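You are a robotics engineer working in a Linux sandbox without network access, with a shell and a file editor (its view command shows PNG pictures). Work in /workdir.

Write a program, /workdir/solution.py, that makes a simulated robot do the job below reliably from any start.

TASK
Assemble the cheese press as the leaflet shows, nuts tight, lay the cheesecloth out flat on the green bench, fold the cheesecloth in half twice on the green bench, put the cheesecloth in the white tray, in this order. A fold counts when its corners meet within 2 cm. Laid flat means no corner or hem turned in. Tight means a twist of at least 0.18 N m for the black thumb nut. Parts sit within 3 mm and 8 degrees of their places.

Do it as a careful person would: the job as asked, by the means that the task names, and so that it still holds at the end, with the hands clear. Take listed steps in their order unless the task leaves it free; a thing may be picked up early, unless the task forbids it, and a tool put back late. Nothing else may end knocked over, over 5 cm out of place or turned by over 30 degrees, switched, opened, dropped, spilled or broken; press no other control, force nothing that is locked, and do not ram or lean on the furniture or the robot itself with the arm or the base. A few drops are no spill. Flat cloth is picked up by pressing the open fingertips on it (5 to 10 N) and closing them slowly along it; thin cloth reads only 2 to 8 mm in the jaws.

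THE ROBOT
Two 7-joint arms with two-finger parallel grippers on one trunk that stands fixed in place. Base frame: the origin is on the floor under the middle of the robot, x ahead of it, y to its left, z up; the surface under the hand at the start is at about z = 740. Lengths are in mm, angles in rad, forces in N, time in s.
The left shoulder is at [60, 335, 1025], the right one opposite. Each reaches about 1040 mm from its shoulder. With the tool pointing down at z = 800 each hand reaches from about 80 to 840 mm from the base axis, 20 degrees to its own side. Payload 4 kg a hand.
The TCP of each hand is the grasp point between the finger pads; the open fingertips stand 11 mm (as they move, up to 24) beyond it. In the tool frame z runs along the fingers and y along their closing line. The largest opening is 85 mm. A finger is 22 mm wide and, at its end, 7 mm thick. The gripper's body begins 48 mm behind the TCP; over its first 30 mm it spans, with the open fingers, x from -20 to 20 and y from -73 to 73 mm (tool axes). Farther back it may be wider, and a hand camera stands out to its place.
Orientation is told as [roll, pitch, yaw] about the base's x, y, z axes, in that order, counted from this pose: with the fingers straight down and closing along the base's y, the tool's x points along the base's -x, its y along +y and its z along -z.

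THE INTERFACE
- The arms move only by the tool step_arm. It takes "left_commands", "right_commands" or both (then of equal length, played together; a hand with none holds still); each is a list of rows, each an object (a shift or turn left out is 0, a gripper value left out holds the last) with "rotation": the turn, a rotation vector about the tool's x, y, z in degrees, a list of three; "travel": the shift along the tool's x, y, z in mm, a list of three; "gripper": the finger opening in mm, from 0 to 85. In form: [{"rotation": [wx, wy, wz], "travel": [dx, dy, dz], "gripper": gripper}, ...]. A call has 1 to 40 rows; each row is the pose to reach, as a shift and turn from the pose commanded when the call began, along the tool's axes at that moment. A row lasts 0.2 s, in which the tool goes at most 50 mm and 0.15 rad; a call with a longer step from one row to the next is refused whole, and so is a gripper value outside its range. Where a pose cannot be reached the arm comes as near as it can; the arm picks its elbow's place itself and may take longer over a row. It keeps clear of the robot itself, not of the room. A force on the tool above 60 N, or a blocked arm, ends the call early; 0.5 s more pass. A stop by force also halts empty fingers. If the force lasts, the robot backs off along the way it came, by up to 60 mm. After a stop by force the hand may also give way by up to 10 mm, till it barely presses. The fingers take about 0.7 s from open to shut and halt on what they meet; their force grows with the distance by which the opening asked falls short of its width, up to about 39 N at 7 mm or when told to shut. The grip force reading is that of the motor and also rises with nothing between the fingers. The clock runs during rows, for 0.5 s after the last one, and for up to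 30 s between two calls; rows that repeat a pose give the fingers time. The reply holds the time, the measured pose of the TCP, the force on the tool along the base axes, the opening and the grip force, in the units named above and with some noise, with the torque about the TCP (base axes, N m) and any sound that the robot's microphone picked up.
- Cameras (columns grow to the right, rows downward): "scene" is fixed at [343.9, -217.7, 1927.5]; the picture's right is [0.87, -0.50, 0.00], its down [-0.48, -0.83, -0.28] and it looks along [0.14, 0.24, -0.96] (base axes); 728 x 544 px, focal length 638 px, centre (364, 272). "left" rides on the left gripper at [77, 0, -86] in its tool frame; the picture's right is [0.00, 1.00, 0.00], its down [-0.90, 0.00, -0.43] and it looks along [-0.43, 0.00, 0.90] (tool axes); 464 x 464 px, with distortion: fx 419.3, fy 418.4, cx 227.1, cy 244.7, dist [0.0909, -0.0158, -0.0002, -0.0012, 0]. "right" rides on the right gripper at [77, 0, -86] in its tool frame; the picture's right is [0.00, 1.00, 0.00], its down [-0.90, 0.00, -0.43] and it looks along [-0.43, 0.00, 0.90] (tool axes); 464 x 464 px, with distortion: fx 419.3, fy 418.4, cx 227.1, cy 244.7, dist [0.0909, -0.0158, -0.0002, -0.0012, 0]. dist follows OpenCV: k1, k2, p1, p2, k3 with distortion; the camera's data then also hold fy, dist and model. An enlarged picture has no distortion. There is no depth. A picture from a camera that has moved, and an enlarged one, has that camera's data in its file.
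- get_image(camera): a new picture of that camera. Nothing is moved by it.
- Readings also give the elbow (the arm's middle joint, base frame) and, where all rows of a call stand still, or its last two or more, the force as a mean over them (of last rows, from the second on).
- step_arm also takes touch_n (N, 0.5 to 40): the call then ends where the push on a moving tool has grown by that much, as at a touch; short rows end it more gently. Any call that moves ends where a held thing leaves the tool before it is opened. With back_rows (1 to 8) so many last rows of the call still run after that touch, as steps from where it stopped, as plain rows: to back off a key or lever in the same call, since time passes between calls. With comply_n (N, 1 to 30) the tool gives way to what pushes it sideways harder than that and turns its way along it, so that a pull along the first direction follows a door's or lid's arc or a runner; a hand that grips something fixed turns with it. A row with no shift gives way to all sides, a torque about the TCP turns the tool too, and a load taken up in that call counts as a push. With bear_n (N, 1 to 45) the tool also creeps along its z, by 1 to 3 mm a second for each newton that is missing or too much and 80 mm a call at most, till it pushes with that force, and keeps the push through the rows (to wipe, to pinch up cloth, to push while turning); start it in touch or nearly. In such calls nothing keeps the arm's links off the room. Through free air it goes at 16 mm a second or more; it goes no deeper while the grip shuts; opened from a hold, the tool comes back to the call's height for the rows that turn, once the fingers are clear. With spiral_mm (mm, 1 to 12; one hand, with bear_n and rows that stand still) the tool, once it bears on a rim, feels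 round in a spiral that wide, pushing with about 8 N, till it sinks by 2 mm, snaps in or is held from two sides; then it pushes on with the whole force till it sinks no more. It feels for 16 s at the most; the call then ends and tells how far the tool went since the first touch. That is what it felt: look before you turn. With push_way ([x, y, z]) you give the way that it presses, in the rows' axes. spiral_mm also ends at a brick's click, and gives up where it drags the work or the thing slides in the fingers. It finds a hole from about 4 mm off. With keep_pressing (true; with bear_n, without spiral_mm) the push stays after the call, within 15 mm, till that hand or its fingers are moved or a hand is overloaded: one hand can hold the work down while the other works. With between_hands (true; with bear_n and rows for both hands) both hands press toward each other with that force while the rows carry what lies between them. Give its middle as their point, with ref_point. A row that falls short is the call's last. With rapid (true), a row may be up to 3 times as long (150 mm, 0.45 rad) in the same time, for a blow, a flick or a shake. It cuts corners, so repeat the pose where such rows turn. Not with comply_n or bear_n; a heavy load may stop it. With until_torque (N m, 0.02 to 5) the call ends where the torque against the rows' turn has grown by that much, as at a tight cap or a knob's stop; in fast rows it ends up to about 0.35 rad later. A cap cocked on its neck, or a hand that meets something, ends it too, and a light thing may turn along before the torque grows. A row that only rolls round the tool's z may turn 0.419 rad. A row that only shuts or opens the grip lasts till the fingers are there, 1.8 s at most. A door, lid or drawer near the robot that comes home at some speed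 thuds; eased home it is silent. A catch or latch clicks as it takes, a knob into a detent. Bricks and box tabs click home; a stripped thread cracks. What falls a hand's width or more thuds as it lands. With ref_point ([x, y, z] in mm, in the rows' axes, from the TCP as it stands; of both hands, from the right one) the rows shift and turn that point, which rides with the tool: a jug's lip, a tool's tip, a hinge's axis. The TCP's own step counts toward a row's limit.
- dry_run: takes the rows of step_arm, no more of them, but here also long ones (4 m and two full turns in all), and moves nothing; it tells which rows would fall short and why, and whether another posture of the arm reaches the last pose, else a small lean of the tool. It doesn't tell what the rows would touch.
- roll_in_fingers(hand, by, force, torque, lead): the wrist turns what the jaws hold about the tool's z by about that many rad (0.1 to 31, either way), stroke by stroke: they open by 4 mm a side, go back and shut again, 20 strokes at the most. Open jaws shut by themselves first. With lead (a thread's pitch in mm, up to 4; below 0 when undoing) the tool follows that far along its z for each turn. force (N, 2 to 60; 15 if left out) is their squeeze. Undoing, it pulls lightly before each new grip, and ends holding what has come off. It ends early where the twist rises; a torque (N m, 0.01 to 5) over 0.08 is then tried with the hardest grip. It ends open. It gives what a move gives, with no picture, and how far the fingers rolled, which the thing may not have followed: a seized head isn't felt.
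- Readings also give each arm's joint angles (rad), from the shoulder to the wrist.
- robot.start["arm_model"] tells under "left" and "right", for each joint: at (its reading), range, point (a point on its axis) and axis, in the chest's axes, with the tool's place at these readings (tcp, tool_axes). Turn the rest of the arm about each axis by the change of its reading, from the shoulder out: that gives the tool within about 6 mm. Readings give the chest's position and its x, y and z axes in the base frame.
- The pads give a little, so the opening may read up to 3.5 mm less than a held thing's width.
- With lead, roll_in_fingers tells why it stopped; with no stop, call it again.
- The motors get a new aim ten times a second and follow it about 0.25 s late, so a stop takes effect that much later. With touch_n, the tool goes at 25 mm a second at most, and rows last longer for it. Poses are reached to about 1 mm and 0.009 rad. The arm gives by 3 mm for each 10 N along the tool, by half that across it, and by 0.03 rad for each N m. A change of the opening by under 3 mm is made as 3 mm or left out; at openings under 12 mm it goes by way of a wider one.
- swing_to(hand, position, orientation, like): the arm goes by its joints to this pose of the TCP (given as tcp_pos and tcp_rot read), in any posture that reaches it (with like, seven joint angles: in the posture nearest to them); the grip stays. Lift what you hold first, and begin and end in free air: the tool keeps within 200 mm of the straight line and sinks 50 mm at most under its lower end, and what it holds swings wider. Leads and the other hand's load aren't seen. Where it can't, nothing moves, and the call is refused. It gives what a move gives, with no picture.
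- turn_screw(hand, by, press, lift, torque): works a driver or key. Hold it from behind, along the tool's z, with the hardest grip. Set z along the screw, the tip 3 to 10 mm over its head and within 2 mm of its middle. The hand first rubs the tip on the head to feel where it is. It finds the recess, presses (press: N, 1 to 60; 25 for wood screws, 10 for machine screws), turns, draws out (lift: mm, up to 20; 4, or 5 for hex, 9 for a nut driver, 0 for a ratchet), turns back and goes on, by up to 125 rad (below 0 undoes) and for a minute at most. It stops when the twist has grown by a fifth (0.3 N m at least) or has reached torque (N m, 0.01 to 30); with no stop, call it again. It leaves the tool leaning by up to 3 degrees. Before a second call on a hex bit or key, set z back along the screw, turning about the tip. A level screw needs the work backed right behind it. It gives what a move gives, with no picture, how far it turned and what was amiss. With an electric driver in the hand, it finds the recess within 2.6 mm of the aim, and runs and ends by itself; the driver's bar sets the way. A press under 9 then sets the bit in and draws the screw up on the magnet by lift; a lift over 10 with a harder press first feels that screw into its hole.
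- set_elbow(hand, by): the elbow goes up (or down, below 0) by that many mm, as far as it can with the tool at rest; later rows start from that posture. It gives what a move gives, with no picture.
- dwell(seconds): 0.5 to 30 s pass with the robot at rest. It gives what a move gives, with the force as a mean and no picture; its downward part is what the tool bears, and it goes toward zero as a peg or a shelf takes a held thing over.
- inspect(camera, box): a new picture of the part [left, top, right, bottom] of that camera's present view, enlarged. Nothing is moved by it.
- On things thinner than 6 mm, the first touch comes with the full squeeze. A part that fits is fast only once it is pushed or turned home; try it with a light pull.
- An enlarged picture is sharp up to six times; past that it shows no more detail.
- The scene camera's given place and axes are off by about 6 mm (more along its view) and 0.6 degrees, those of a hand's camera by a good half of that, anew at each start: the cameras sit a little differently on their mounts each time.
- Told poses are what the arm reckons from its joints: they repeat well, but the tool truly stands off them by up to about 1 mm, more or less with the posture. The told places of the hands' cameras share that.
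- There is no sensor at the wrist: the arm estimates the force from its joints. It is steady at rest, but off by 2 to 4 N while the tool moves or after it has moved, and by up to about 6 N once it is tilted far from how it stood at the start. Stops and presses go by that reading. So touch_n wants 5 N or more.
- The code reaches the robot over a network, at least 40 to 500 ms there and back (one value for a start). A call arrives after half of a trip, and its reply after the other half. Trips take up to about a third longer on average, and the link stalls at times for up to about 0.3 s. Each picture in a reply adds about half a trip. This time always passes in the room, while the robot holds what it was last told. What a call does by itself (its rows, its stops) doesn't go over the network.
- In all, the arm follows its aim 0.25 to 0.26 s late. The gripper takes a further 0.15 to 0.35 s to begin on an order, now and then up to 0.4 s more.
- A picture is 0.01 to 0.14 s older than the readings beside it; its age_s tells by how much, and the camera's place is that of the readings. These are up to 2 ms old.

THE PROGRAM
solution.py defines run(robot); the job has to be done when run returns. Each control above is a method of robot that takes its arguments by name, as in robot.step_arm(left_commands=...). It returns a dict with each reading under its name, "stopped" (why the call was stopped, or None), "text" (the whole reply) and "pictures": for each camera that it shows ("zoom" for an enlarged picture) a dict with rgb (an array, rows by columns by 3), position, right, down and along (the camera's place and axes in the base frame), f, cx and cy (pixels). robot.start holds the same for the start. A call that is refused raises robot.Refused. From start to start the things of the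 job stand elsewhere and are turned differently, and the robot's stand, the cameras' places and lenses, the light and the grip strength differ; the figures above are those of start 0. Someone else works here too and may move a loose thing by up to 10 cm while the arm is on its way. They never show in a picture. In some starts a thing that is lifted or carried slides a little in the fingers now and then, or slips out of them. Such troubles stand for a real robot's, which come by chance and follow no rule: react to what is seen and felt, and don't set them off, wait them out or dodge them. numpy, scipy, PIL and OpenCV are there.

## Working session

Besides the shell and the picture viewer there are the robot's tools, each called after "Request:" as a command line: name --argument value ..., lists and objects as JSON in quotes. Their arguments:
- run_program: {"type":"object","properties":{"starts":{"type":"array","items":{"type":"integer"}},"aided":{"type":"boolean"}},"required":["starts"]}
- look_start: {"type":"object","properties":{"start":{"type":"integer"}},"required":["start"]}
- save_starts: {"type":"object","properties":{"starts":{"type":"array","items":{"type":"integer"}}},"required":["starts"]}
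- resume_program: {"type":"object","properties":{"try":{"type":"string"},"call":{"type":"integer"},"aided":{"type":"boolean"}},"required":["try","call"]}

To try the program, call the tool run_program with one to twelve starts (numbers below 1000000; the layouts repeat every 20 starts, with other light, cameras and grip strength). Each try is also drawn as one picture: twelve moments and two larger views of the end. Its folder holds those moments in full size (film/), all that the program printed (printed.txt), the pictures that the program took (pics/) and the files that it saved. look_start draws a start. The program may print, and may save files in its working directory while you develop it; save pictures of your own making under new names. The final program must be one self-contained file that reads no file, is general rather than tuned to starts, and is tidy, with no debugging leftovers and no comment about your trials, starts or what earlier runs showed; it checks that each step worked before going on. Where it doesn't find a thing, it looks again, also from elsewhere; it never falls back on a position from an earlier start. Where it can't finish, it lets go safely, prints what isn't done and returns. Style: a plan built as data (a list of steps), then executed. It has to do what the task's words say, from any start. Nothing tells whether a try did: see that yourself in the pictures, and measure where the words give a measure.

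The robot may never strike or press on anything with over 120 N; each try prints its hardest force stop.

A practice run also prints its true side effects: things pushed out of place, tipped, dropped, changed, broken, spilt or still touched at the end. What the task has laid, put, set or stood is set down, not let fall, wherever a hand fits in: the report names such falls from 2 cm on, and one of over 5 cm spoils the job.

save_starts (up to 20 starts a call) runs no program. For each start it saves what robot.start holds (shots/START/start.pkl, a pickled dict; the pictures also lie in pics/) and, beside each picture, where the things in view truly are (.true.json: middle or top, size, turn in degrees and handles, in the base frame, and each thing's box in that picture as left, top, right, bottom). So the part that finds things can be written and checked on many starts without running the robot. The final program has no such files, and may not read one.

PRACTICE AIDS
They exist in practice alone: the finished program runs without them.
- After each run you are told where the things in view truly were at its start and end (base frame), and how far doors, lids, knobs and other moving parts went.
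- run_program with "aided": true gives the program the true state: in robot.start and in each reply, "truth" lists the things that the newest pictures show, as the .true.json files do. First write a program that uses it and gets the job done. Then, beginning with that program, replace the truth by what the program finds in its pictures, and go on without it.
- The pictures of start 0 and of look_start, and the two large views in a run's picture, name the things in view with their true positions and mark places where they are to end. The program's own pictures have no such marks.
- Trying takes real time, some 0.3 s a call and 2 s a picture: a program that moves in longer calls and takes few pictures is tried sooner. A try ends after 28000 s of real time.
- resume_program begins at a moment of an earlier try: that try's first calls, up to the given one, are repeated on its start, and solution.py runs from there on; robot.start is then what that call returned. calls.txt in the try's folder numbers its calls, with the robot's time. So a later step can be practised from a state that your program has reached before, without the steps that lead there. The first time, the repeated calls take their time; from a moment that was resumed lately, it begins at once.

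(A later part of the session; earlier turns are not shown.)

```bash
cd /workdir; cat dev/20_vision.py dev/25_models.py dev/30_parts.py dev/35_job.py
```

```text
# ---------------------------------------------------------------- pictures

MOUNT_DOUBT = vec(3.0, 3.0, 4.0, 0.007, 0.007, 0.007)


class View:
    """A picture with its camera, whose axes are right, down and along. Blockers are shapes in the way."""

    def __init__(self, picture, mount=np.zeros(6), blockers=()):
        self.rgb = np.asarray(picture["rgb"])[..., :3]
        self.smooth = cv2.GaussianBlur(self.rgb.astype(np.float32), (0, 0), 0.7)
        self.blockers = list(blockers)
        axes = np.column_stack([picture["right"], picture["down"], picture["along"]])
        self.told = Frame(vec(*picture["position"]), Rotation.from_matrix(axes).as_matrix())
        self.focal = vec(picture["f"], picture.get("fy", picture["f"]))
        self.centre = vec(picture["cx"], picture["cy"])
        self.dist = np.resize(np.asarray(picture.get("dist", np.zeros(5)), float), 5)
        self.size = vec(self.rgb.shape[1], self.rgb.shape[0])
        self.camera = self.told
        self.remount(mount)

    def remount(self, mount):
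        """Sets how far the camera sits off its told place: a shift and a turn, in its own axes."""
        self.camera = self.told @ Frame(mount[:3], turned(mount[3:]))

    def distorted(self, xy):
        k1, k2, p1, p2, k3 = self.dist
        x, y = xy[..., 0], xy[..., 1]
        r2 = np.minimum(x * x + y * y, 2.0)
        gain = 1 + r2 * (k1 + r2 * (k2 + r2 * k3))
        return np.stack([x * gain + 2 * p1 * x * y + p2 * (r2 + 2 * x * x),
                         y * gain + p1 * (r2 + 2 * y * y) + 2 * p2 * x * y], -1)

    def pixels(self, points):
        local = self.camera.local(points)
        return self.distorted(local[..., :2] / np.maximum(local[..., 2:], 1.0)) * self.focal + self.centre

    def rays(self, pixels):
        seen = (np.asarray(pixels, float) - self.centre) / self.focal
        xy = seen.copy()
        for _ in range(5):
            xy += seen - self.distorted(xy)
        return np.concatenate([xy, np.ones_like(xy[..., :1])], -1) @ self.camera.R.T

    def on_level(self, pixels, z):
        rays = self.rays(pixels)
        return self.camera.p + rays * (z - self.camera.p[2]) / rays[..., 2:]

    def shows(self, pixels, margin=2):
        return np.all((pixels >= margin) & (pixels <= self.size - 1 - margin), axis=-1)

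    def tints(self, blur=1.0):
        """Redness, blueness and brightness as logarithms, so that a colour cast is a plain offset."""
        red, green, blue = cv2.split(np.log(cv2.GaussianBlur(self.rgb.astype(np.float32), (0, 0), blur) + 4))
        return cv2.merge([red - green, blue - green, green])

    def bench_tints(self, blur=1.0):
        """The tints less those of the bench, which is the least red of what the picture shows."""
        tints = self.tints(blur)
        return tints - np.median(tints[tints[..., 0] < np.percentile(tints[..., 0], 15)], axis=0)


def sample(image, pixels):
    """The image's values at these pixels, which may be an array of any shape."""
    flat = np.asarray(pixels, np.float32).reshape(-1, 2)
    padded = np.resize(flat, (-(-len(flat) // 256), 256, 2))
    values = cv2.remap(image, padded, None, cv2.INTER_LINEAR, borderMode=cv2.BORDER_REPLICATE)
    return values.reshape(-1, *image.shape[2:])[:len(flat)].reshape(*np.shape(pixels)[:-1], *image.shape[2:])


def cleaned(mask, size=3):
    disc = cv2.getStructuringElement(cv2.MORPH_ELLIPSE, (size, size))
    return cv2.morphologyEx(cv2.morphologyEx(mask.astype(np.uint8), cv2.MORPH_OPEN, disc), cv2.MORPH_CLOSE, disc)


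def contours_of(mask):
    found = cv2.findContours(mask.astype(np.uint8), cv2.RETR_EXTERNAL, cv2.CHAIN_APPROX_NONE)[0]
    return [c[:, 0].astype(float) for c in sorted(found, key=cv2.contourArea, reverse=True)]


def bench_area(tints, margin):
    """A mask of the bench with all that lies on it, widened by margin pixels."""
    green = cleaned((tints[..., 0] < 0.09) & (np.abs(tints[..., 1]) < 0.08), 5)
    outlines = [c for c in contours_of(green) if len(c) > 40]
    if not outlines:
        return np.ones_like(green)
    hull = cv2.convexHull(np.concatenate(outlines).astype(np.int32))
    area = cv2.fillConvexPoly(np.zeros_like(green), hull, 1)
    return cv2.polylines(area, [hull], True, 1, max(1, int(2 * margin)))


# ---------------------------------------------------------------- shapes, and fitting them to pictures

@dataclass
class Round:
    """An upright cylinder in a thing's own frame."""
    radius: float
    bottom: float
    top: float
    x: float = 0.0

    def holds(self, points, margin):
        inside = np.hypot(points[..., 0] - self.x, points[..., 1]) < self.radius + margin
        return inside & (points[..., 2] > self.bottom - margin) & (points[..., 2] < self.top + margin)

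    def edges(self, eye, spacing):
        """Points on the two rims and on the outline as seen from eye, with the edges' directions."""
        angles = np.linspace(0, 2 * PI, max(14, int(2 * PI * self.radius / spacing)), endpoint=False)
        out = np.column_stack([np.cos(angles), np.sin(angles), 0 * angles])
        lines = [(vec(self.x, 0, z) + out * self.radius, np.cross(UP, out)) for z in (self.bottom, self.top)]
        toward = at_height(eye, 0) - vec(self.x, 0, 0)
        if norm(toward) > self.radius:
            for sign in (-1, 1):
                foot = along(heading(toward) + sign * math.acos(self.radius / norm(toward))) * self.radius
                lines.append(segment(foot + vec(self.x, 0, self.bottom), foot + vec(self.x, 0, self.top), spacing))
        return lines


@dataclass
class Block:
    """A box between two corners in a thing's own frame."""
    low: tuple
    high: tuple

    def holds(self, points, margin):
        return np.all((points > vec(*self.low) - margin) & (points < vec(*self.high) + margin), axis=-1)

    def edges(self, eye, spacing):
        corners = [vec(x, y, z) for x in (self.low[0], self.high[0]) for y in (self.low[1], self.high[1])
                   for z in (self.low[2], self.high[2])]
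        return [segment(corners[i], corners[i | bit], spacing) for i in range(8) for bit in (1, 2, 4) if not i & bit]


def segment(a, b, spacing):
    count = max(1, int(norm(b - a) / spacing))
    return a + np.outer((np.arange(count) + 0.5) / count, b - a), np.tile(unit(b - a), (count, 1))


@dataclass
class Shape:
    """Solids less holes. Its chief edges lie at the height face; spacing is that of the points on its edges."""
    solids: list
    holes: list = field(default_factory=list)
    face: float = 0.0
    spacing: float = 4.0

    def hides(self, points, eye):
        rays = eye - points
        rays /= np.linalg.norm(rays, axis=1, keepdims=True)
        way = points[:, None] + rays[:, None] * np.r_[1:10:1.5, 10:70:3, 70:150:6][:, None]
        inside = np.any([solid.holds(way, -0.15) for solid in self.solids], axis=0)
        for hole in self.holes:
            inside &= ~hole.holds(way, 0.15)
        return inside.any(axis=1)

    def edges(self, eye):
        lines = [line for body in self.solids + self.holes for line in body.edges(eye, self.spacing)]
        points, directions = (np.concatenate(part) for part in zip(*lines))
        seen = ~self.hides(points, eye)
        return points[seen], directions[seen]


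def fingertip(gap):
    """How far the fingertips stand beyond the TCP at this opening."""
    return float(np.interp(gap, [0, 20, 40, 60, 85], [24.3, 23.8, 22.2, 18.8, 11.0]))


def fingers(gap):
    """The fingers and their knuckles in the tool's frame, a little too large."""
    inner, tip = gap / 2 - 1, fingertip(gap) + 1
    spans = [(12, inner, inner + 13, -40, tip), (16, inner + 2, inner + 22, -50, tip - 30), (21, inner, 80, -70, tip - 45)]
    return Shape([Block((-x, min(s * a, s * b), low), (x, max(s * a, s * b), high))
                  for x, a, b, low, high in spans for s in (-1, 1)])


def visible_edges(view, shape, frame):
    """The edge points that the picture should show: in the thing's frame, as pixels, and the pixels' normals."""
    points, directions = shape.edges(frame.local(view.camera.p))
    pixels = view.pixels(frame.place(points))
    keep = view.shows(pixels, 3)
    for other, place in view.blockers:
        keep[keep] = ~other.hides(place.local(frame.place(points[keep])), place.local(view.camera.p))
    ahead = view.pixels(frame.place(points + directions * 0.5)) - pixels
    length = np.linalg.norm(ahead, axis=1)
    keep &= length > 0.35 * np.median(length)
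    return points[keep], pixels[keep], ahead[keep][:, ::-1] * vec(-1, 1) / length[keep, None]


def nearest_edges(view, pixels, normals, reach):
    """How far along each normal the picture has an edge, and how clear that is, from 0 to 1."""
    steps = np.arange(-reach - 1, reach + 1.01, 0.5)
    line = pixels[:, None] + normals[:, None] * steps[:, None]
    colours = sum(sample(view.smooth, line + (normals[:, ::-1] * vec(-s, s))[:, None]) for s in (-1.2, 0, 1.2)) / 3
    slope = np.linalg.norm(colours[:, 2:] - colours[:, :-2], axis=-1)
    contrast = slope / (np.linalg.norm(colours[:, 1:-1], axis=-1) + 35)
    before, here, after = slope[:, :-2], slope[:, 1:-1], slope[:, 2:]
    clear = ((here >= before) & (here > after)) * contrast[:, 1:-1] ** 2 / (contrast[:, 1:-1] ** 2 + 0.025 ** 2)
    offsets = steps[2:-2] + 0.25 * (after - before) / np.maximum(2 * here - before - after, 1e-6)
    best = np.arange(len(pixels)), np.argmax(clear * np.exp(-(steps[2:-2] / reach) ** 2), axis=1)
    return np.clip(offsets[best], -reach, reach), clear[best]


def agreement(views, shape, frame):
    """The share of the shape's visible edges that the pictures bear out."""
    marks = []
    for view in views:
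        _, pixels, normals = visible_edges(view, shape, frame)
        if len(pixels):
            offsets, clear = nearest_edges(view, pixels, normals, 2)
            marks.extend(clear * np.exp(-(offsets / 1.3) ** 2))
    return float(np.sum(marks)) / max(len(marks), 25)


def fit(views, shape, start, doubt, reaches=(6, 4, 3, 2, 2), mount=None):
    """Moves the shape from start till its edges lie on the pictures' edges.

    doubt is how far start may be off, as a shift and a turn. If a mount is given, it is refined in place.
    """
    scale = np.r_[doubt, [] if mount is None else MOUNT_DOUBT]
    state = np.r_[np.zeros(6), [] if mount is None else mount] / scale

    def placed(values):
        if mount is not None:
            mount[:] = (values * scale)[6:]
            for view in views:
                view.remount(mount)
        return start.nudged(values * scale)

    def misses(values):
        frame = placed(values)
        return np.concatenate([np.sum((view.pixels(frame.place(points)) - goals) * normals, axis=1)
                               for view, points, goals, normals, _ in matches])

    for reach in reaches:
        matches = []
        for view in views:
            points, pixels, normals = visible_edges(view, shape, placed(state))
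            if len(points):
                offsets, clear = nearest_edges(view, pixels, normals, reach)
                matches.append((view, points, pixels + normals * offsets[:, None], normals, clear))
        if not matches:
            break
        clear = np.concatenate([match[-1] for match in matches])
        miss = misses(state)
        slopes = np.column_stack([(misses(state + step) - miss) / 0.01 for step in np.eye(len(state)) * 0.01])
        change = np.zeros(len(state))
        for width in (reach, reach / 2, reach / 3, reach / 3):
            weighted = slopes.T * clear / (1 + ((miss + slopes @ change) / width) ** 2) / reach
            change = -np.linalg.solve(weighted @ slopes + np.eye(len(state)), weighted @ miss + state)
        state = state + change
    return placed(state)


@dataclass
class Kind:
    """A kind of rigid thing: about where its origin rests, how far it spreads and how much it may lie tilted.

    period is the turn after which it looks the same (0 if it is round); tint is its colour at the points patch.
    """
    name: str
    shape: Shape
    rest: float
    spread: float
    patch: np.ndarray
    tint: tuple
    tilt: float = 0.0
    period: float = 0.0

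    def yaws(self, middle, half_range):
        return middle + np.arange(-half_range, half_range + 1e-6, 4 / self.spread) if self.period else [0.0]

    def tilts(self):
        if self.period:
            return [vec(roll, 0, 0) for roll in np.unique(self.tilt * np.linspace(-1, 1, 7))]
        return [np.zeros(3)] + [along(way * PI / 4) * tilt for way in range(8) for tilt in np.arange(self.tilt, 0.1, -0.33)]

    def doubt(self, level=False):
        loose = self.tilt > 0 and not level
        tilt = 0.25 if loose else 0.002
        return vec(6, 6, 5 if loose else 0.3, tilt, tilt, 0.08 if self.period else 0.001)


class Scan:
    """A picture laid flat on the level of a thing's chief edges, for trying the thing at many places."""

    def __init__(self, view, kind, centre, reach, step, likeness=None):
        self.view, self.kind, self.step = view, kind, step
        self.centre = centre + UP * kind.shape.face
        self.reach, self.margin = int(reach / step), int((kind.spread + 25) / step)
        ticks = np.arange(-self.reach - self.margin, self.reach + self.margin + 1) * step
        pixels = view.pixels(self.centre + np.stack(np.meshgrid(ticks, ticks, 0.0, indexing="ij"), -1)[:, :, 0])
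        blur = max(0.3, 0.4 * step * view.focal[0] / norm(view.camera.p - self.centre))
        flat = np.log(sample(cv2.GaussianBlur(view.smooth, (0, 0), blur), pixels) + 20)
        across, down = (cv2.Sobel(flat, cv2.CV_32F, a, 1 - a, scale=1 / 8) for a in (0, 1))
        slopes = [np.linalg.norm(across * math.cos(a) + down * math.sin(a), axis=-1) for a in np.arange(12) * PI / 12]
        weight = view.shows(pixels) / (np.hypot(slopes[0], slopes[6]) + 0.04)
        self.edges = [cv2.GaussianBlur(np.maximum(slopes[i] - slopes[i - 6], 0) * weight, (0, 0), 0.6) for i in range(12)]
        self.likeness = None if likeness is None else sample(likeness, pixels)

    def flattened(self, points):
        return (self.view.on_level(self.view.pixels(points), self.centre[2]) - self.centre)[:, :2]

    def mean_over(self, maps, spots):
        side = 2 * self.reach + 1
        cells = np.clip(np.rint(spots / self.step).astype(int) + self.margin, 0, 2 * self.margin)
        return sum(image[i:i + side, j:j + side] for image, (i, j) in zip(maps, cells)) / len(cells)

    def peaks(self, turn, count):
        """The best places for the thing in this posture, as (score, frame)."""
        shape = self.kind.shape
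        frame = Frame(self.centre - turn @ UP * shape.face, turn)
        points, directions = shape.edges(frame.local(self.view.camera.p))
        chief = np.abs(points[:, 2] - shape.face) < 25
        spots = self.flattened(frame.place(points[chief]))
        ahead = self.flattened(frame.place(points[chief] + directions[chief])) - spots
        ways = np.rint(np.arctan2(ahead[:, 1], ahead[:, 0]) * 12 / PI + 6).astype(int) % 12
        scores = self.mean_over([self.edges[way] for way in ways], spots)
        if self.likeness is not None:
            patch = self.flattened(frame.place(self.kind.patch))
            scores = scores * self.mean_over([self.likeness] * len(patch), patch)
        cells = np.argwhere(scores == ndimage.maximum_filter(scores, 7))
        cells = cells[np.argsort(-scores[tuple(cells.T)])[:count]]
        return [(scores[tuple(cell)], Frame(frame.p + vec(*(cell - self.reach) * self.step, 0), turn)) for cell in cells]


def distinct(rated, apart):
    """The frames of (rating, frame) pairs, the best first, without those too near a better one."""
    kept = []
    for _, frame in sorted(rated, key=lambda item: -item[0]):
        if all(norm(frame.p - other.p) > apart for other in kept):
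            kept.append(frame)
    return kept


def find_from_afar(view, kind, centre, reach):
    """Places on the bench where the scene camera may show such a thing, the likeliest first."""
    tints = view.bench_tints()
    off_colour = np.hypot((tints[..., 0] - kind.tint[0]) / 0.14, (tints[..., 1] - kind.tint[1]) / 0.1)
    overhang = 0.5 * (kind.rest + kind.shape.face - BENCH) * view.focal[0] / norm(view.camera.p - centre)
    likeness = ((0.2 + np.exp(-0.5 * off_colour ** 2)) * bench_area(tints, overhang)).astype(np.float32)
    scan = Scan(view, kind, at_height(centre, kind.rest), reach, 2.5, likeness)
    rated = []
    for rough in distinct([peak for yaw in kind.yaws(0, kind.period / 2) for peak in scan.peaks(about_z(yaw), 8)], 10)[:12]:
        frame = fit([view], kind.shape, rough, kind.doubt(level=True), (3, 2, 2))
        colour = float(np.mean(sample(likeness, view.pixels(frame.place(kind.patch)))))
        rated.append((agreement([view], kind.shape, frame) * min(1.0, colour + 0.1), frame))
    return distinct([item for item in rated if item[0] > 0.35], 25)


def find_nearby(view, kind, guess, reach):
    """The best placement of a thing within reach of guess in a hand's picture, and how well it agrees."""
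    scan = Scan(view, kind, guess.p, reach, 1.0 if kind.spread < 50 else 1.5)
    peaks = [peak for yaw in kind.yaws(guess.yaw, 0.13) for tilt in kind.tilts()
             for peak in scan.peaks(about_z(yaw) @ turned(tilt), 1)]
    frames = [fit([view], kind.shape, rough, kind.doubt(), (7, 5, 4, 3, 2, 2))
              for _, rough in sorted(peaks, key=lambda peak: -peak[0])[:12]]
    rated = [(frame, agreement([view], kind.shape, frame)) for frame in frames]
    return max(rated, key=lambda item: item[1] - 0.4 * min(item[0].tilt, 0.1))


# ---------------------------------------------------------------- the things of the job

def ring(radius, z):
    return np.array([along(i * PI / 6) * radius + UP * z for i in range(12)])


ROD_X = 72.0
ROD_TOP = 140.0
RODS = [body for x in (-ROD_X, ROD_X) for body in (Round(3.9, 24.2, ROD_TOP, x), Round(6.9, 24.1, 24.2, x))]
BAR_HOLES = [Round(4.85, 0.2, 17.9, x) for x in (-ROD_X, ROD_X)]

BASE = Kind("base", Shape([Block((-99.6, -59.5, 3.2), (99.6, 59.5, 22.7)), Round(38.1, 22.7, 26.8), *RODS], face=22.7),
            rest=BENCH, spread=118, patch=ring(50, 23), tint=(0.39, -0.16), period=PI)
HOOP = Kind("hoop", Shape([Round(43.1, 0.8, 51.6)], [Round(38.9, 0.8, 51.6)], face=51.6),
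            rest=BENCH + 9, spread=45, patch=ring(41, 52), tint=(0.14, 0.18), tilt=0.2)
FOLLOWER = Kind("follower", Shape([Round(37.5, 0.2, 13.2), Round(15.9, 13.2, 70.0)], face=13.2, spacing=3.0),
                rest=BENCH + 9, spread=45, patch=ring(27, 13), tint=(0.42, -0.18), tilt=0.2)
BAR = Kind("bar", Shape([Block((-92.1, -15.1, 0.2), (92.1, 15.1, 17.9))], BAR_HOLES, face=17.9),
           rest=BENCH + 13, spread=95, patch=segment(vec(-60, 0, 18), vec(60, 0, 18), 10)[0], tint=(0.47, 0.03),
           tilt=0.65, period=PI)
NUT = Kind("nut", Shape([Round(15.9, 5.6, 16.4)], [Round(4.05, 5.6, 16.4)], face=16.4, spacing=2.5),
           rest=BENCH + 7, spread=18, patch=ring(10, 16), tint=(0.23, 0.14), tilt=0.7)
TRAY = Kind("tray", Shape([Block((-120, -120, 0), (120, 120, 30))], [Block((-117, -117, 4), (117, 117, 30))], face=30, spacing=8.0),
            rest=BENCH, spread=170, patch=ring(118, 30), tint=(0.17, 0.11), period=PI / 2)


# ---------------------------------------------------------------- what the robot knows

GRID = 5.0
GROUND = np.stack(np.meshgrid(np.arange(200, 900, GRID), np.arange(-400, 600, GRID), BENCH, indexing="ij"), -1)[:, :, 0]


class Job:
    """The arms, the cameras and what has been found so far."""

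    def __init__(self, robot):
        self.arms = Arms(robot)
        self.scene = View(self.arms.call("get_image", camera="scene")["pictures"]["scene"])
        self.mounts = {camera: np.zeros(6) for camera in ("scene", *HANDS)}
        self.landmarks = []
        self.overview = None
        self.base = None
        self.fitted = []
        self.loose_nuts = []
        self.carried = None
        self.wound = {-ROD_X: 0.0, ROD_X: 0.0}

    def look(self, hand):
        picture = self.arms.call("get_image", camera=hand)["pictures"][hand]
        return View(picture, self.mounts[hand], [(fingers(self.arms.gap(hand)), self.arms.tool(hand))])

    def zoom(self, centre, half_x, half_y):
        """An enlarged scene picture of this part of the bench."""
        corners = [at_height(centre, BENCH + 20) + vec(a * half_x, b * half_y, 0) for a in (-1, 1) for b in (-1, 1)]
        pixels = self.scene.pixels(np.array(corners))
        box = np.clip([*pixels.min(0), *pixels.max(0)], 0, [*self.scene.size] * 2)
        reply = self.arms.call("inspect", camera="scene", box=[int(value) for value in box])
        return View(reply["pictures"]["zoom"], self.mounts["scene"])

    def survey(self):
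        """Parks the arms and takes a picture of the whole bench."""
        self.arms.park()
        self.overview = View(self.arms.call("get_image", camera="scene")["pictures"]["scene"], self.mounts["scene"])
        return self.overview

    def add_landmark(self, seen, true):
        """Corrects the scene camera by a point that it showed at seen and a hand's camera at true."""
        self.scene.remount(self.mounts["scene"])
        self.landmarks.append((self.scene.pixels(seen), true))
        pixels, points = (np.array(part) for part in zip(*self.landmarks))

        def misses(mount):
            self.scene.remount(mount)
            return np.r_[(self.scene.pixels(points) - pixels).ravel() / 0.7, mount / (2 * MOUNT_DOUBT)]

        self.mounts["scene"] = least_squares(misses, np.zeros(6), x_scale=MOUNT_DOUBT, loss="soft_l1").x
        self.scene.remount(self.mounts["scene"])

    def room(self, also_free=None):
        """For each place of GROUND, how far it is from all but bare bench; below zero where it is covered."""
        pixels = self.overview.pixels(GROUND)
        tints = sample(self.overview.bench_tints(2.0), pixels)
        bare = (tints[..., 0] < 0.17) & (np.abs(tints[..., 1] + 0.02) < 0.1)
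        if also_free is not None:
            bare |= sample(also_free, pixels) > 0
        bare = np.pad(cleaned(bare & self.overview.shows(pixels)), 1)
        return GRID * (ndimage.distance_transform_edt(bare) - ndimage.distance_transform_edt(1 - bare))[1:-1, 1:-1]

    def free_spot(self, footprint):
        """A level frame on bare bench in the left hand's easy reach, with room for these (x, radius) discs."""
        room = self.room()
        distance = np.linalg.norm((GROUND - shoulder("left"))[..., :2], axis=-1)
        awkward = 0.5 * np.maximum(np.abs(distance - 470) - 170, 0) + 0.01 * distance
        for rod in rods_of(self.base):
            awkward += np.maximum(125 - np.linalg.norm(GROUND - rod, axis=-1), 0)
        choices = []
        for yaw in np.arange(12) * PI / 12:
            spare = np.min([ndimage.shift(room, -along(yaw)[:2] * x / GRID, order=0) - radius for x, radius in footprint], axis=0)
            rating = np.minimum(spare, 20) - awkward
            choices.append((rating.max(), GROUND.reshape(-1, 3)[rating.argmax()], yaw))
        _, place, yaw = max(choices, key=lambda choice: choice[0])
        return Frame(place, about_z(yaw))
```

```bash
cd /workdir; cat dev/40_press.py; cat dev/main_p6.py
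```

```text
# ---------------------------------------------------------------- the press: finding things

@dataclass(eq=False)
class Part:
    """A part of the press and how it is handled. Heights are counted from its underside.

    The fingers close on width, aside from its axis, with their tips at the height tips. In the base's frame
    it meets its guide at the height mouth and ends at the height seat. It may hang askew in the hand by slack.
    """
    kind: Kind
    width: float
    aside: float
    tips: float
    mouth: float
    seat: float
    slack: float
    footprint: tuple

    @property
    def opening(self):
        return self.width + 20


HOOP_PART = Part(HOOP, width=4.3, aside=41, tips=29, mouth=29, seat=23, slack=0.06, footprint=((0, 55),))
FOLLOWER_PART = Part(FOLLOWER, width=32, aside=0, tips=45, mouth=75, seat=29, slack=0.06, footprint=((0, 50),))
BAR_PART = Part(BAR, width=30, aside=0, tips=2, mouth=ROD_TOP, seat=99, slack=0.11,
                footprint=((-80, 25), (-45, 25), (0, 42), (45, 25), (80, 25)))
NUT_PART = Part(NUT, width=32, aside=0, tips=5, mouth=ROD_TOP, seat=124, slack=0.12, footprint=((0, 42),))
NUT_RUN = 36.0
NUT_PITCH = 1.25
NUT_TORQUE = 0.35
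PRESS_AREA = vec(520, 200, BENCH), 420


def over(point, height, yaw=None):
    """The left hand's pose above a point."""
    yaw = easy_yaw("left", point) if yaw is None else yaw
    return within_reach("left", Pose(at_height(point, height), yaw))


def look_from(job, pose, **options):
    job.arms.travel("left", pose, **options)
    return job.look("left")


def with_press(job, view):
    """Tells the view which parts already stand on the base."""
    view.blockers += [(part.kind.shape, job.base @ Frame(vec(x, 0, part.seat))) for part, x in job.fitted]
    return view


def sight_base(job, view, slack=1.0):
    """Corrects the base's place by this picture. Returns whether it shows the base there."""
    frame = fit([view], BASE.shape, job.base, vec(slack, slack, 0.1, 1e-4, 1e-4, slack / 120), (4 + 3 * slack, 5, 4, 3, 2, 2))
    choices = [(frame, agreement([view], BASE.shape, frame) + 0.05)]
    if choices[0][1] < 0.55:
        choices.append(find_nearby(view, BASE, job.base, 25))
    frame, rating = max(choices, key=lambda choice: choice[1])
    if rating > 0.5:
        job.base = Frame(at_height(frame.p, BENCH), about_z(frame.yaw))
    return rating > 0.5


def find_base(job):
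    """Finds the base from afar and then from above. The first time, this also calibrates the cameras."""
    for seen in find_from_afar(job.survey(), BASE, *PRESS_AREA)[:2]:
        centre = easy_yaw("left", seen.p)
        view = look_from(job, over(seen.p + along(centre) * -20, 965))
        view.blockers += [(part.kind.shape, seen @ Frame(vec(x, 0, part.seat))) for part, x in job.fitted]
        frame, rating = find_nearby(view, BASE, seen, 45)
        if rating < 0.35:
            continue
        if job.base is None:
            views = [view] + [look_from(job, over(frame.p - along(yaw) * 20, height, yaw), height=945)
                              for yaw, height in ((centre + 2.1, 945), (centre - 2.1, 965))]
            frame = fit(views, BASE.shape, frame, vec(8, 8, 0.3, 1e-3, 1e-3, 0.1), (14, 10, 6, 4, 3, 2, 2), job.mounts["left"])
            if agreement(views, BASE.shape, frame) < 0.55:
                job.mounts["left"][:] = 0
                continue
            for x in (-ROD_X, ROD_X):
                job.add_landmark(seen.place(vec(x, 0, 23)), frame.place(vec(x, 0, 23)))
        elif wrap(frame.yaw - job.base.yaw) ** 2 > (PI / 2) ** 2:
            frame = frame @ Frame(np.zeros(3), about_z(PI))
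        job.base = frame
        return
    raise Trouble("the base was not found")


def inspect_press(job, x=0.0):
    """A picture of the press from above the place x, with the base's place checked."""
    for _ in range(2):
        spot = job.base.place(vec(x, 0, 0))
        yaw = nearest_yaw(job.base.yaw + PI / 2, easy_yaw("left", spot), PI)
        view = with_press(job, look_from(job, over(spot + along(yaw) * -15, 960, yaw), height=950))
        if sight_base(job, view, slack=3.0):
            return view
        find_base(job)
    raise Trouble("the base cannot be made out")


def rods_of(base):
    return [base.place(vec(x, 0, 0)) for x in (-ROD_X, ROD_X)]


def bring_in_reach(job):
    """Slides the bare base, held by its round boss, till the left hand can stand upright over both rods."""
    def range_of(base):
        return max(norm((rod - shoulder("left"))[:2]) for rod in rods_of(base))

    if range_of(job.base) < 688:
        return
    arms = job.arms
    away = at_height(job.base.p - shoulder("left"), 0)
    shift = unit(away) * min(0.0, 666 - norm(away))
    for turn in np.linspace(0, wrap(heading(away) + PI / 2 - job.base.yaw, PI), 13):
        if range_of(Frame(job.base.p + shift, about_z(job.base.yaw + turn))) < 676:
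            break
    yaw = nearest_yaw(job.base.yaw + PI / 4, easy_yaw("left", job.base.p) - turn / 2, PI / 2)
    grasp = within_reach("left", Pose(job.base.p + UP * (23 + fingertip(85)), yaw))
    arms.travel("left", within_reach("left", grasp.shifted(UP * 130)), grip=85)
    arms.move("left", grasp.shifted(UP * 15), speed=100)
    arms.lower("left", grasp.p[2] - 3)
    arms.move("left", arms.aim["left"].shifted(UP * (fingertip(76) - fingertip(85) + 0.7)), grip=85)
    arms.grip("left", 0)
    if arms.gap("left") > 70:
        arms.move("left", Pose(arms.aim["left"].p + shift, yaw + turn, grasp.lean), speed=40)
    arms.grip("left", 85)
    arms.move("left", within_reach("left", arms.aim["left"].shifted(UP * 140)), speed=120)
    find_base(job)
    if range_of(job.base) > 692:
        raise Trouble("the base is still out of reach")


def elbow_room(job, pose, opening):
    """The least distance of the hand from the base's rods, and of its fingers from the loose nuts."""
    def flat(points):
        return pose.frame.local(np.array([at_height(point, pose.p[2]) for point in points]).reshape(-1, 3))[:, :2]

    hand = [((77, 0), 34), ((0, 0), 48), ((0, 48), 30), ((0, -48), 30)]
    room = [norm(rod - centre) - radius for rod in flat(rods_of(job.base)) for centre, radius in hand]
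    nuts = [nut for nut in flat([nut.p for nut in job.loose_nuts]) if norm(nut) > 22]
    return min(room + [norm(nut - (0, side * (opening / 2 + 4))) - 24 for nut in nuts for side in (-1, 1)])


def grasp_for(job, part, frame):
    """The pose in which the left hand takes a part that lies at frame."""
    axis, easy, lean = frame.R[:, 2], easy_yaw("left", frame.p), np.zeros(3)
    if part.kind.period:
        choices = [(frame.yaw + turn, shift) for turn in (0, PI) for shift in (0, -30, 30)]
        lean = swing(UP, axis) * 0.4 * (frame.tilt > part.slack)
    elif frame.tilt > part.slack:
        choices = [(heading(axis) + turn, 0) for turn in (0, PI)]
    else:
        choices = [(easy + turn * PI / 6, 0) for turn in range(-4, 5)]
    rated = []
    for yaw, shift in choices:
        pinched = frame.place(vec(shift, 0, part.tips + 6)) + along(yaw + PI / 2) * part.aside
        pose = Pose(pinched + turned(lean) @ UP * (fingertip(part.width) - 6), nearest_yaw(yaw, easy), lean)
        twist = abs(pose.yaw - easy)
        rated.append((min(elbow_room(job, pose, part.opening), 6) - twist - 0.2 * abs(shift) - 100 * (twist > 2.6), pose))
    return within_reach("left", max(rated, key=lambda item: item[0])[1])


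def home_in(job, part, guess):
    """Follows a part with the hand's camera till the hand stands over its grasp. Returns its frame, or None."""
    frame, last = guess, None
    for looks in range(4):
        grasp = grasp_for(job, part, frame)
        if looks and norm((grasp.p - last.p)[:2]) < 8 and abs(grasp.yaw - last.yaw) < 0.25:
            return frame
        if looks == 3:
            return None
        height = grasp.p[2] + 45 + part.kind.spread
        view = look_from(job, over(grasp.p - along(grasp.yaw) * 0.2 * part.kind.spread, height, grasp.yaw),
                         height=height if looks else TRAVEL_Z, grip=85)
        frame, rating = find_nearby(view, part.kind, frame, 30)
        if rating < 0.5:
            return None
        last = grasp


def find_part(job, part):
    """Finds a loose part and leaves the left hand above it."""
    def loose(kind):
        found = find_from_afar(job.overview, kind, *PRESS_AREA)
        taken = [job.scene.pixels(job.base.place(vec(x, 0, other.seat + other.kind.shape.face))) for other, x in job.fitted]
        return [frame for frame in found
                if all(norm(job.scene.pixels(frame.place(UP * kind.shape.face)) - pixel) > 9 for pixel in taken)]

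    job.survey()
    job.loose_nuts = loose(NUT)[:2]
    for seen in loose(part.kind)[:4]:
        frame = home_in(job, part, seen)
        if frame is not None:
            top = UP * part.kind.shape.face
            if frame.tilt < part.slack and norm((frame.p - seen.p)[:2]) < 12:
                job.add_landmark(job.scene.on_level(job.scene.pixels(seen.place(top)), frame.place(top)[2]), frame.place(top))
            return frame
    raise Trouble(f"no loose {part.kind.name} was found")


# ---------------------------------------------------------------- the press: putting parts in place

def take(job, part, frame):
    """Picks the part up, and notes where it sits in the tool's frame."""
    arms = job.arms
    grasp = grasp_for(job, part, frame)
    arms.move("left", grasp.shifted(UP * 45), grasp.shifted(UP * 30), grip=part.opening)
    short = arms.lower("left", grasp.p[2])
    if short > 9:
        raise Trouble(f"something is in the way of the fingers at the {part.kind.name}")
    if short > 1.5:
        arms.move("left", arms.aim["left"].shifted(UP * 2))
    arms.grip("left", 0)
    if not part.width - 3.5 < arms.gap("left") < part.width + 7:
        raise Trouble(f"the fingers missed the {part.kind.name}")
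    job.carried = part, arms.tool("left").inverse() @ frame
    if arms.move("left", arms.aim["left"].shifted(UP * 30), speed=80) or arms.gap("left") < part.width - 3.5:
        raise Trouble(f"the {part.kind.name} slipped")


def let_go(job, part):
    job.arms.grip("left", part.opening)
    job.carried = None
    job.arms.move("left", within_reach("left", job.arms.aim["left"].shifted(UP * 45)), speed=120)


def pose_for(held, target):
    """The left hand's pose that brings the part, held so, to target."""
    return Pose.of(target @ held.inverse(), easy_yaw("left", target.p))


def upright(held):
    """The frame of a round part, turned about its own axis so that its x lies along the tool's."""
    axis = held.R[:, 2]
    ahead = unit(vec(-1, 0, 0) + axis * axis[0])
    return Frame(held.p, np.column_stack([ahead, np.cross(axis, ahead), axis]))


def set_down(job):
    """Stands the carried part on a free spot of the bench. Returns about where it is then."""
    part, held = job.carried
    spot = job.free_spot(part.footprint)
    yaw = nearest_yaw(spot.yaw, easy_yaw("left", spot.p), PI)
    held = upright(held)
    level = pose_for(held, Frame(spot.p, about_z(yaw)))
    pose = Pose(level.p, yaw, level.lean * min(1.0, 0.2 / max(norm(level.lean), 0.2)))
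    pose = within_reach("left", pose.shifted(spot.p - (pose.frame @ held).p))
    job.arms.travel("left", pose.shifted(UP * 22))
    job.arms.lower("left", pose.p[2] - 4, touch=6)
    let_go(job, part)
    return Frame(spot.p, about_z(yaw))


def fetch(job, part, frame=None):
    """Gets the part square into the hand. One that lies tilted or awkwardly is first stood on the bench."""
    for _ in range(3):
        frame = frame or find_part(job, part)
        take(job, part, frame)
        if job.carried[1].tilt < part.slack:
            return
        frame = home_in(job, part, set_down(job))
    raise Trouble(f"the {part.kind.name} does not lie level")


def sight_held(job, view):
    """Measures how the carried part sits in the hand now."""
    part, held = job.carried
    tool = job.arms.tool("left")
    tilt = 0.015 if part is NUT_PART else 0.05
    doubt = vec(2, 2, 1.5, tilt, tilt, 0.02 if part.kind.period else 1e-3)
    frames = [fit([view], part.kind.shape, tool @ Frame(held.p + vec(x, 0, z), held.R), doubt, (12, 9, 6, 4, 3, 2, 2))
              for x, z in ((0, 0), (3, 0), (-3, 0), (0, 4))]
    ratings = [agreement([view], part.kind.shape, frame) - 0.005 * norm(tool.local(frame.p) - held.p) for frame in frames]
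    frame = frames[int(np.argmax(ratings))]
    job.carried = part, upright(tool.inverse() @ frame)
    view.blockers.append((part.kind.shape, frame))
    if max(ratings) < 0.35 or job.carried[1].tilt > 2 * part.slack:
        raise Trouble(f"the {part.kind.name} has shifted in the fingers")


def insert(job, part, x):
    """Lowers the carried part onto its seat at the place x along the base, and lets go."""
    arms = job.arms

    def pose_at(height):
        place = job.base.place(vec(x, 0, height))
        yaw = nearest_yaw(job.base.yaw + (PI / 2 if part is NUT_PART else 0), easy_yaw("left", place), PI)
        return pose_for(upright(job.carried[1]), Frame(place, about_z(yaw)))

    for attempt in range(2):
        view = look_from(job, within_reach("left", pose_at(part.mouth + 25)), height=pose_at(ROD_TOP + 25).p[2])
        sight_held(job, view)
        if sight_base(job, with_press(job, view)):
            break
        if attempt:
            raise Trouble("the base cannot be made out")
        find_base(job)
    arms.settle("left", pose_at(part.mouth + 5))
    floor, speed = pose_at(part.seat).p[2] - 4, 10 if part is NUT_PART else 25
    short = arms.lower("left", floor, speed=speed)
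    if short > 7.5:
        arms.play({"left": [arms.aim["left"]] * 2}, bear_n=10, spiral_mm=3)
        short = arms.lower("left", floor, touch=9, speed=speed)
    if part is NUT_PART:
        sight_held(job, job.look("left"))
        short = (arms.tool("left") @ job.carried[1]).p[2] - (BENCH + part.seat - 4)
    if short > 14:
        arms.move("left", pose_at(part.mouth + 10), speed=60)
        raise Trouble(f"the {part.kind.name} does not go in")
    job.fitted.append((part, x))
    let_go(job, part)


def check_seat(job, part, x):
    """Looks at the part's seat. Returns the part's frame if it lies askew there, and whether it sits right."""
    view = inspect_press(job, x)
    view.blockers.pop(1 + job.fitted.index((part, x)))
    seat, shape = job.base @ Frame(vec(x, 0, part.seat)), part.kind.shape
    doubt = vec(1.5, 1.5, 2, 0.01, 0.01, 0.01 if part.kind.period else 1e-3)
    if part is NUT_PART:
        frames = [fit([view], shape, Frame(seat.p + UP * rise), doubt) for rise in (-7, 0, 7)]
        return None, max(agreement([view], shape, frame) for frame in frames) > 0.5
    level = fit([view], shape, seat, doubt)
    frame, rating = find_nearby(view, part.kind, seat, 25)
    if agreement([view], shape, level) > max(0.45, rating - 0.06):
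        frame = level
    elif rating < 0.57:
        return None, False
    off = seat.local(frame.p)
    return frame, norm(off[:2]) < 2.7 and abs(off[2]) < 3.5 and frame.tilt < 0.06


def install(job, part, x=0.0):
    """Puts a part on the press and checks that it sits there. One left askew on its seat is put in anew."""
    frame = None
    for _ in range(3):
        if (part, x) not in job.fitted:
            fetch(job, part, frame)
            insert(job, part, x)
        frame, seated = check_seat(job, part, x)
        if seated:
            return
        job.fitted.remove((part, x))
    raise Trouble(f"the {part.kind.name} does not sit right")


# ---------------------------------------------------------------- the press: the nuts

def steady_base(job):
    """Holds the base down with the right hand's fingertips, so that it cannot turn with a nut."""
    arms = job.arms
    inspect_press(job)
    corners = [job.base.place(vec(x, y, 23)) for x in (-84, 84) for y in (-46, 46)]
    spot = min(corners, key=lambda corner: norm(corner - shoulder("right")))
    back = unit(at_height(shoulder("right") - spot, 0))
    pose = Pose(spot + back * 15.6 + UP * 21.6, easy_yaw("right", spot), 1.05 * np.cross(UP, back))
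    arms.move("left", within_reach("left", arms.aim["left"].at(1010)))
    arms.travel("right", pose.shifted(back * 70 + UP * 70), grip=0)
    arms.move("right", pose.shifted(UP * 12), pose.shifted(UP * 3), speed=100)
    arms.press_down({"right": [arms.aim["right"]] * 6}, 25, keep_pressing=True)
    if norm(arms.tool("right").p - pose.p) > 9:
        raise Trouble("the right hand did not come to rest on the base")


def release_base(job):
    arms = job.arms
    arms.resync("right")
    lifted = arms.aim["right"].shifted(UP * 12)
    arms.move("right", lifted, lifted.shifted(UP * 20 - 90 * lifted.frame.R[:, 2]), speed=100)


def turn_nut(job, x):
    """Screws a nut some way down its rod. Returns whether it has come tight on the bar."""
    arms = job.arms
    sunk = min(job.wound[x], NUT_RUN) * NUT_PITCH / (2 * PI)
    grasp = job.base.place(vec(x, 0, NUT_PART.seat - sunk + NUT_PART.tips + fingertip(NUT_PART.width)))
    arms.travel("left", Pose(grasp + UP * 35, easy_yaw("left", grasp)), height=940, grip=NUT_PART.opening - 8)
    arms.settle("left", Pose(grasp, easy_yaw("left", grasp)))
    reply = arms.call("roll_in_fingers", hand="left", by=float(np.clip(NUT_RUN - job.wound[x], 5, 15)),
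                      torque=NUT_TORQUE, lead=NUT_PITCH)
    arms.resync("left")
    let_go(job, NUT_PART)
    if "nothing" in (reply["stopped"] or ""):
        raise Trouble("the fingers missed the nut")
    job.wound[x] += reply["fingers rolled"]
    return "torque asked for" in (reply["stopped"] or "") and job.wound[x] > NUT_RUN - 12


def tighten_nuts(job):
    """Screws the two nuts down by turns, so that the bar stays level, till both are tight."""
    steady_base(job)
    tight = [False]
    for x in (-ROD_X, ROD_X) * 8:
        tight.append(turn_nut(job, x))
        if all(tight[-2:]):
            release_base(job)
            if not all(check_seat(job, NUT_PART, x)[1] for x in job.wound):
                raise Trouble("a nut is not on its rod")
            return
    raise Trouble("the nuts do not come tight")

traced('turn_nut',lambda r,j,*a: f"{j.arms.joints('left')}"); traced('steady_base',lambda r,j: f"{j.arms.tool('right').p} {j.arms.force('right')}"); traced('bring_in_reach'); traced('recover')
PLAN=[Step("find base",find_base),Step("reach",bring_in_reach),Step("hoop",install,(HOOP_PART,)),Step("follower",install,(FOLLOWER_PART,)),Step("bar",install,(BAR_PART,)),
 Step("nut 1",install,(NUT_PART,-ROD_X)),Step("nut 2",install,(NUT_PART,ROD_X)),Step("tighten",tighten_nuts)]
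def run(robot):
    job=Job(robot)
    for st in PLAN[:-1]:
        print('=====',st.name,job.arms.ncall)
        if not attempt(job,st): print('GAVE UP'); break
    job.survey()
    if 'truth' in job.arms.reading: print(job.arms.reading['truth'])
```

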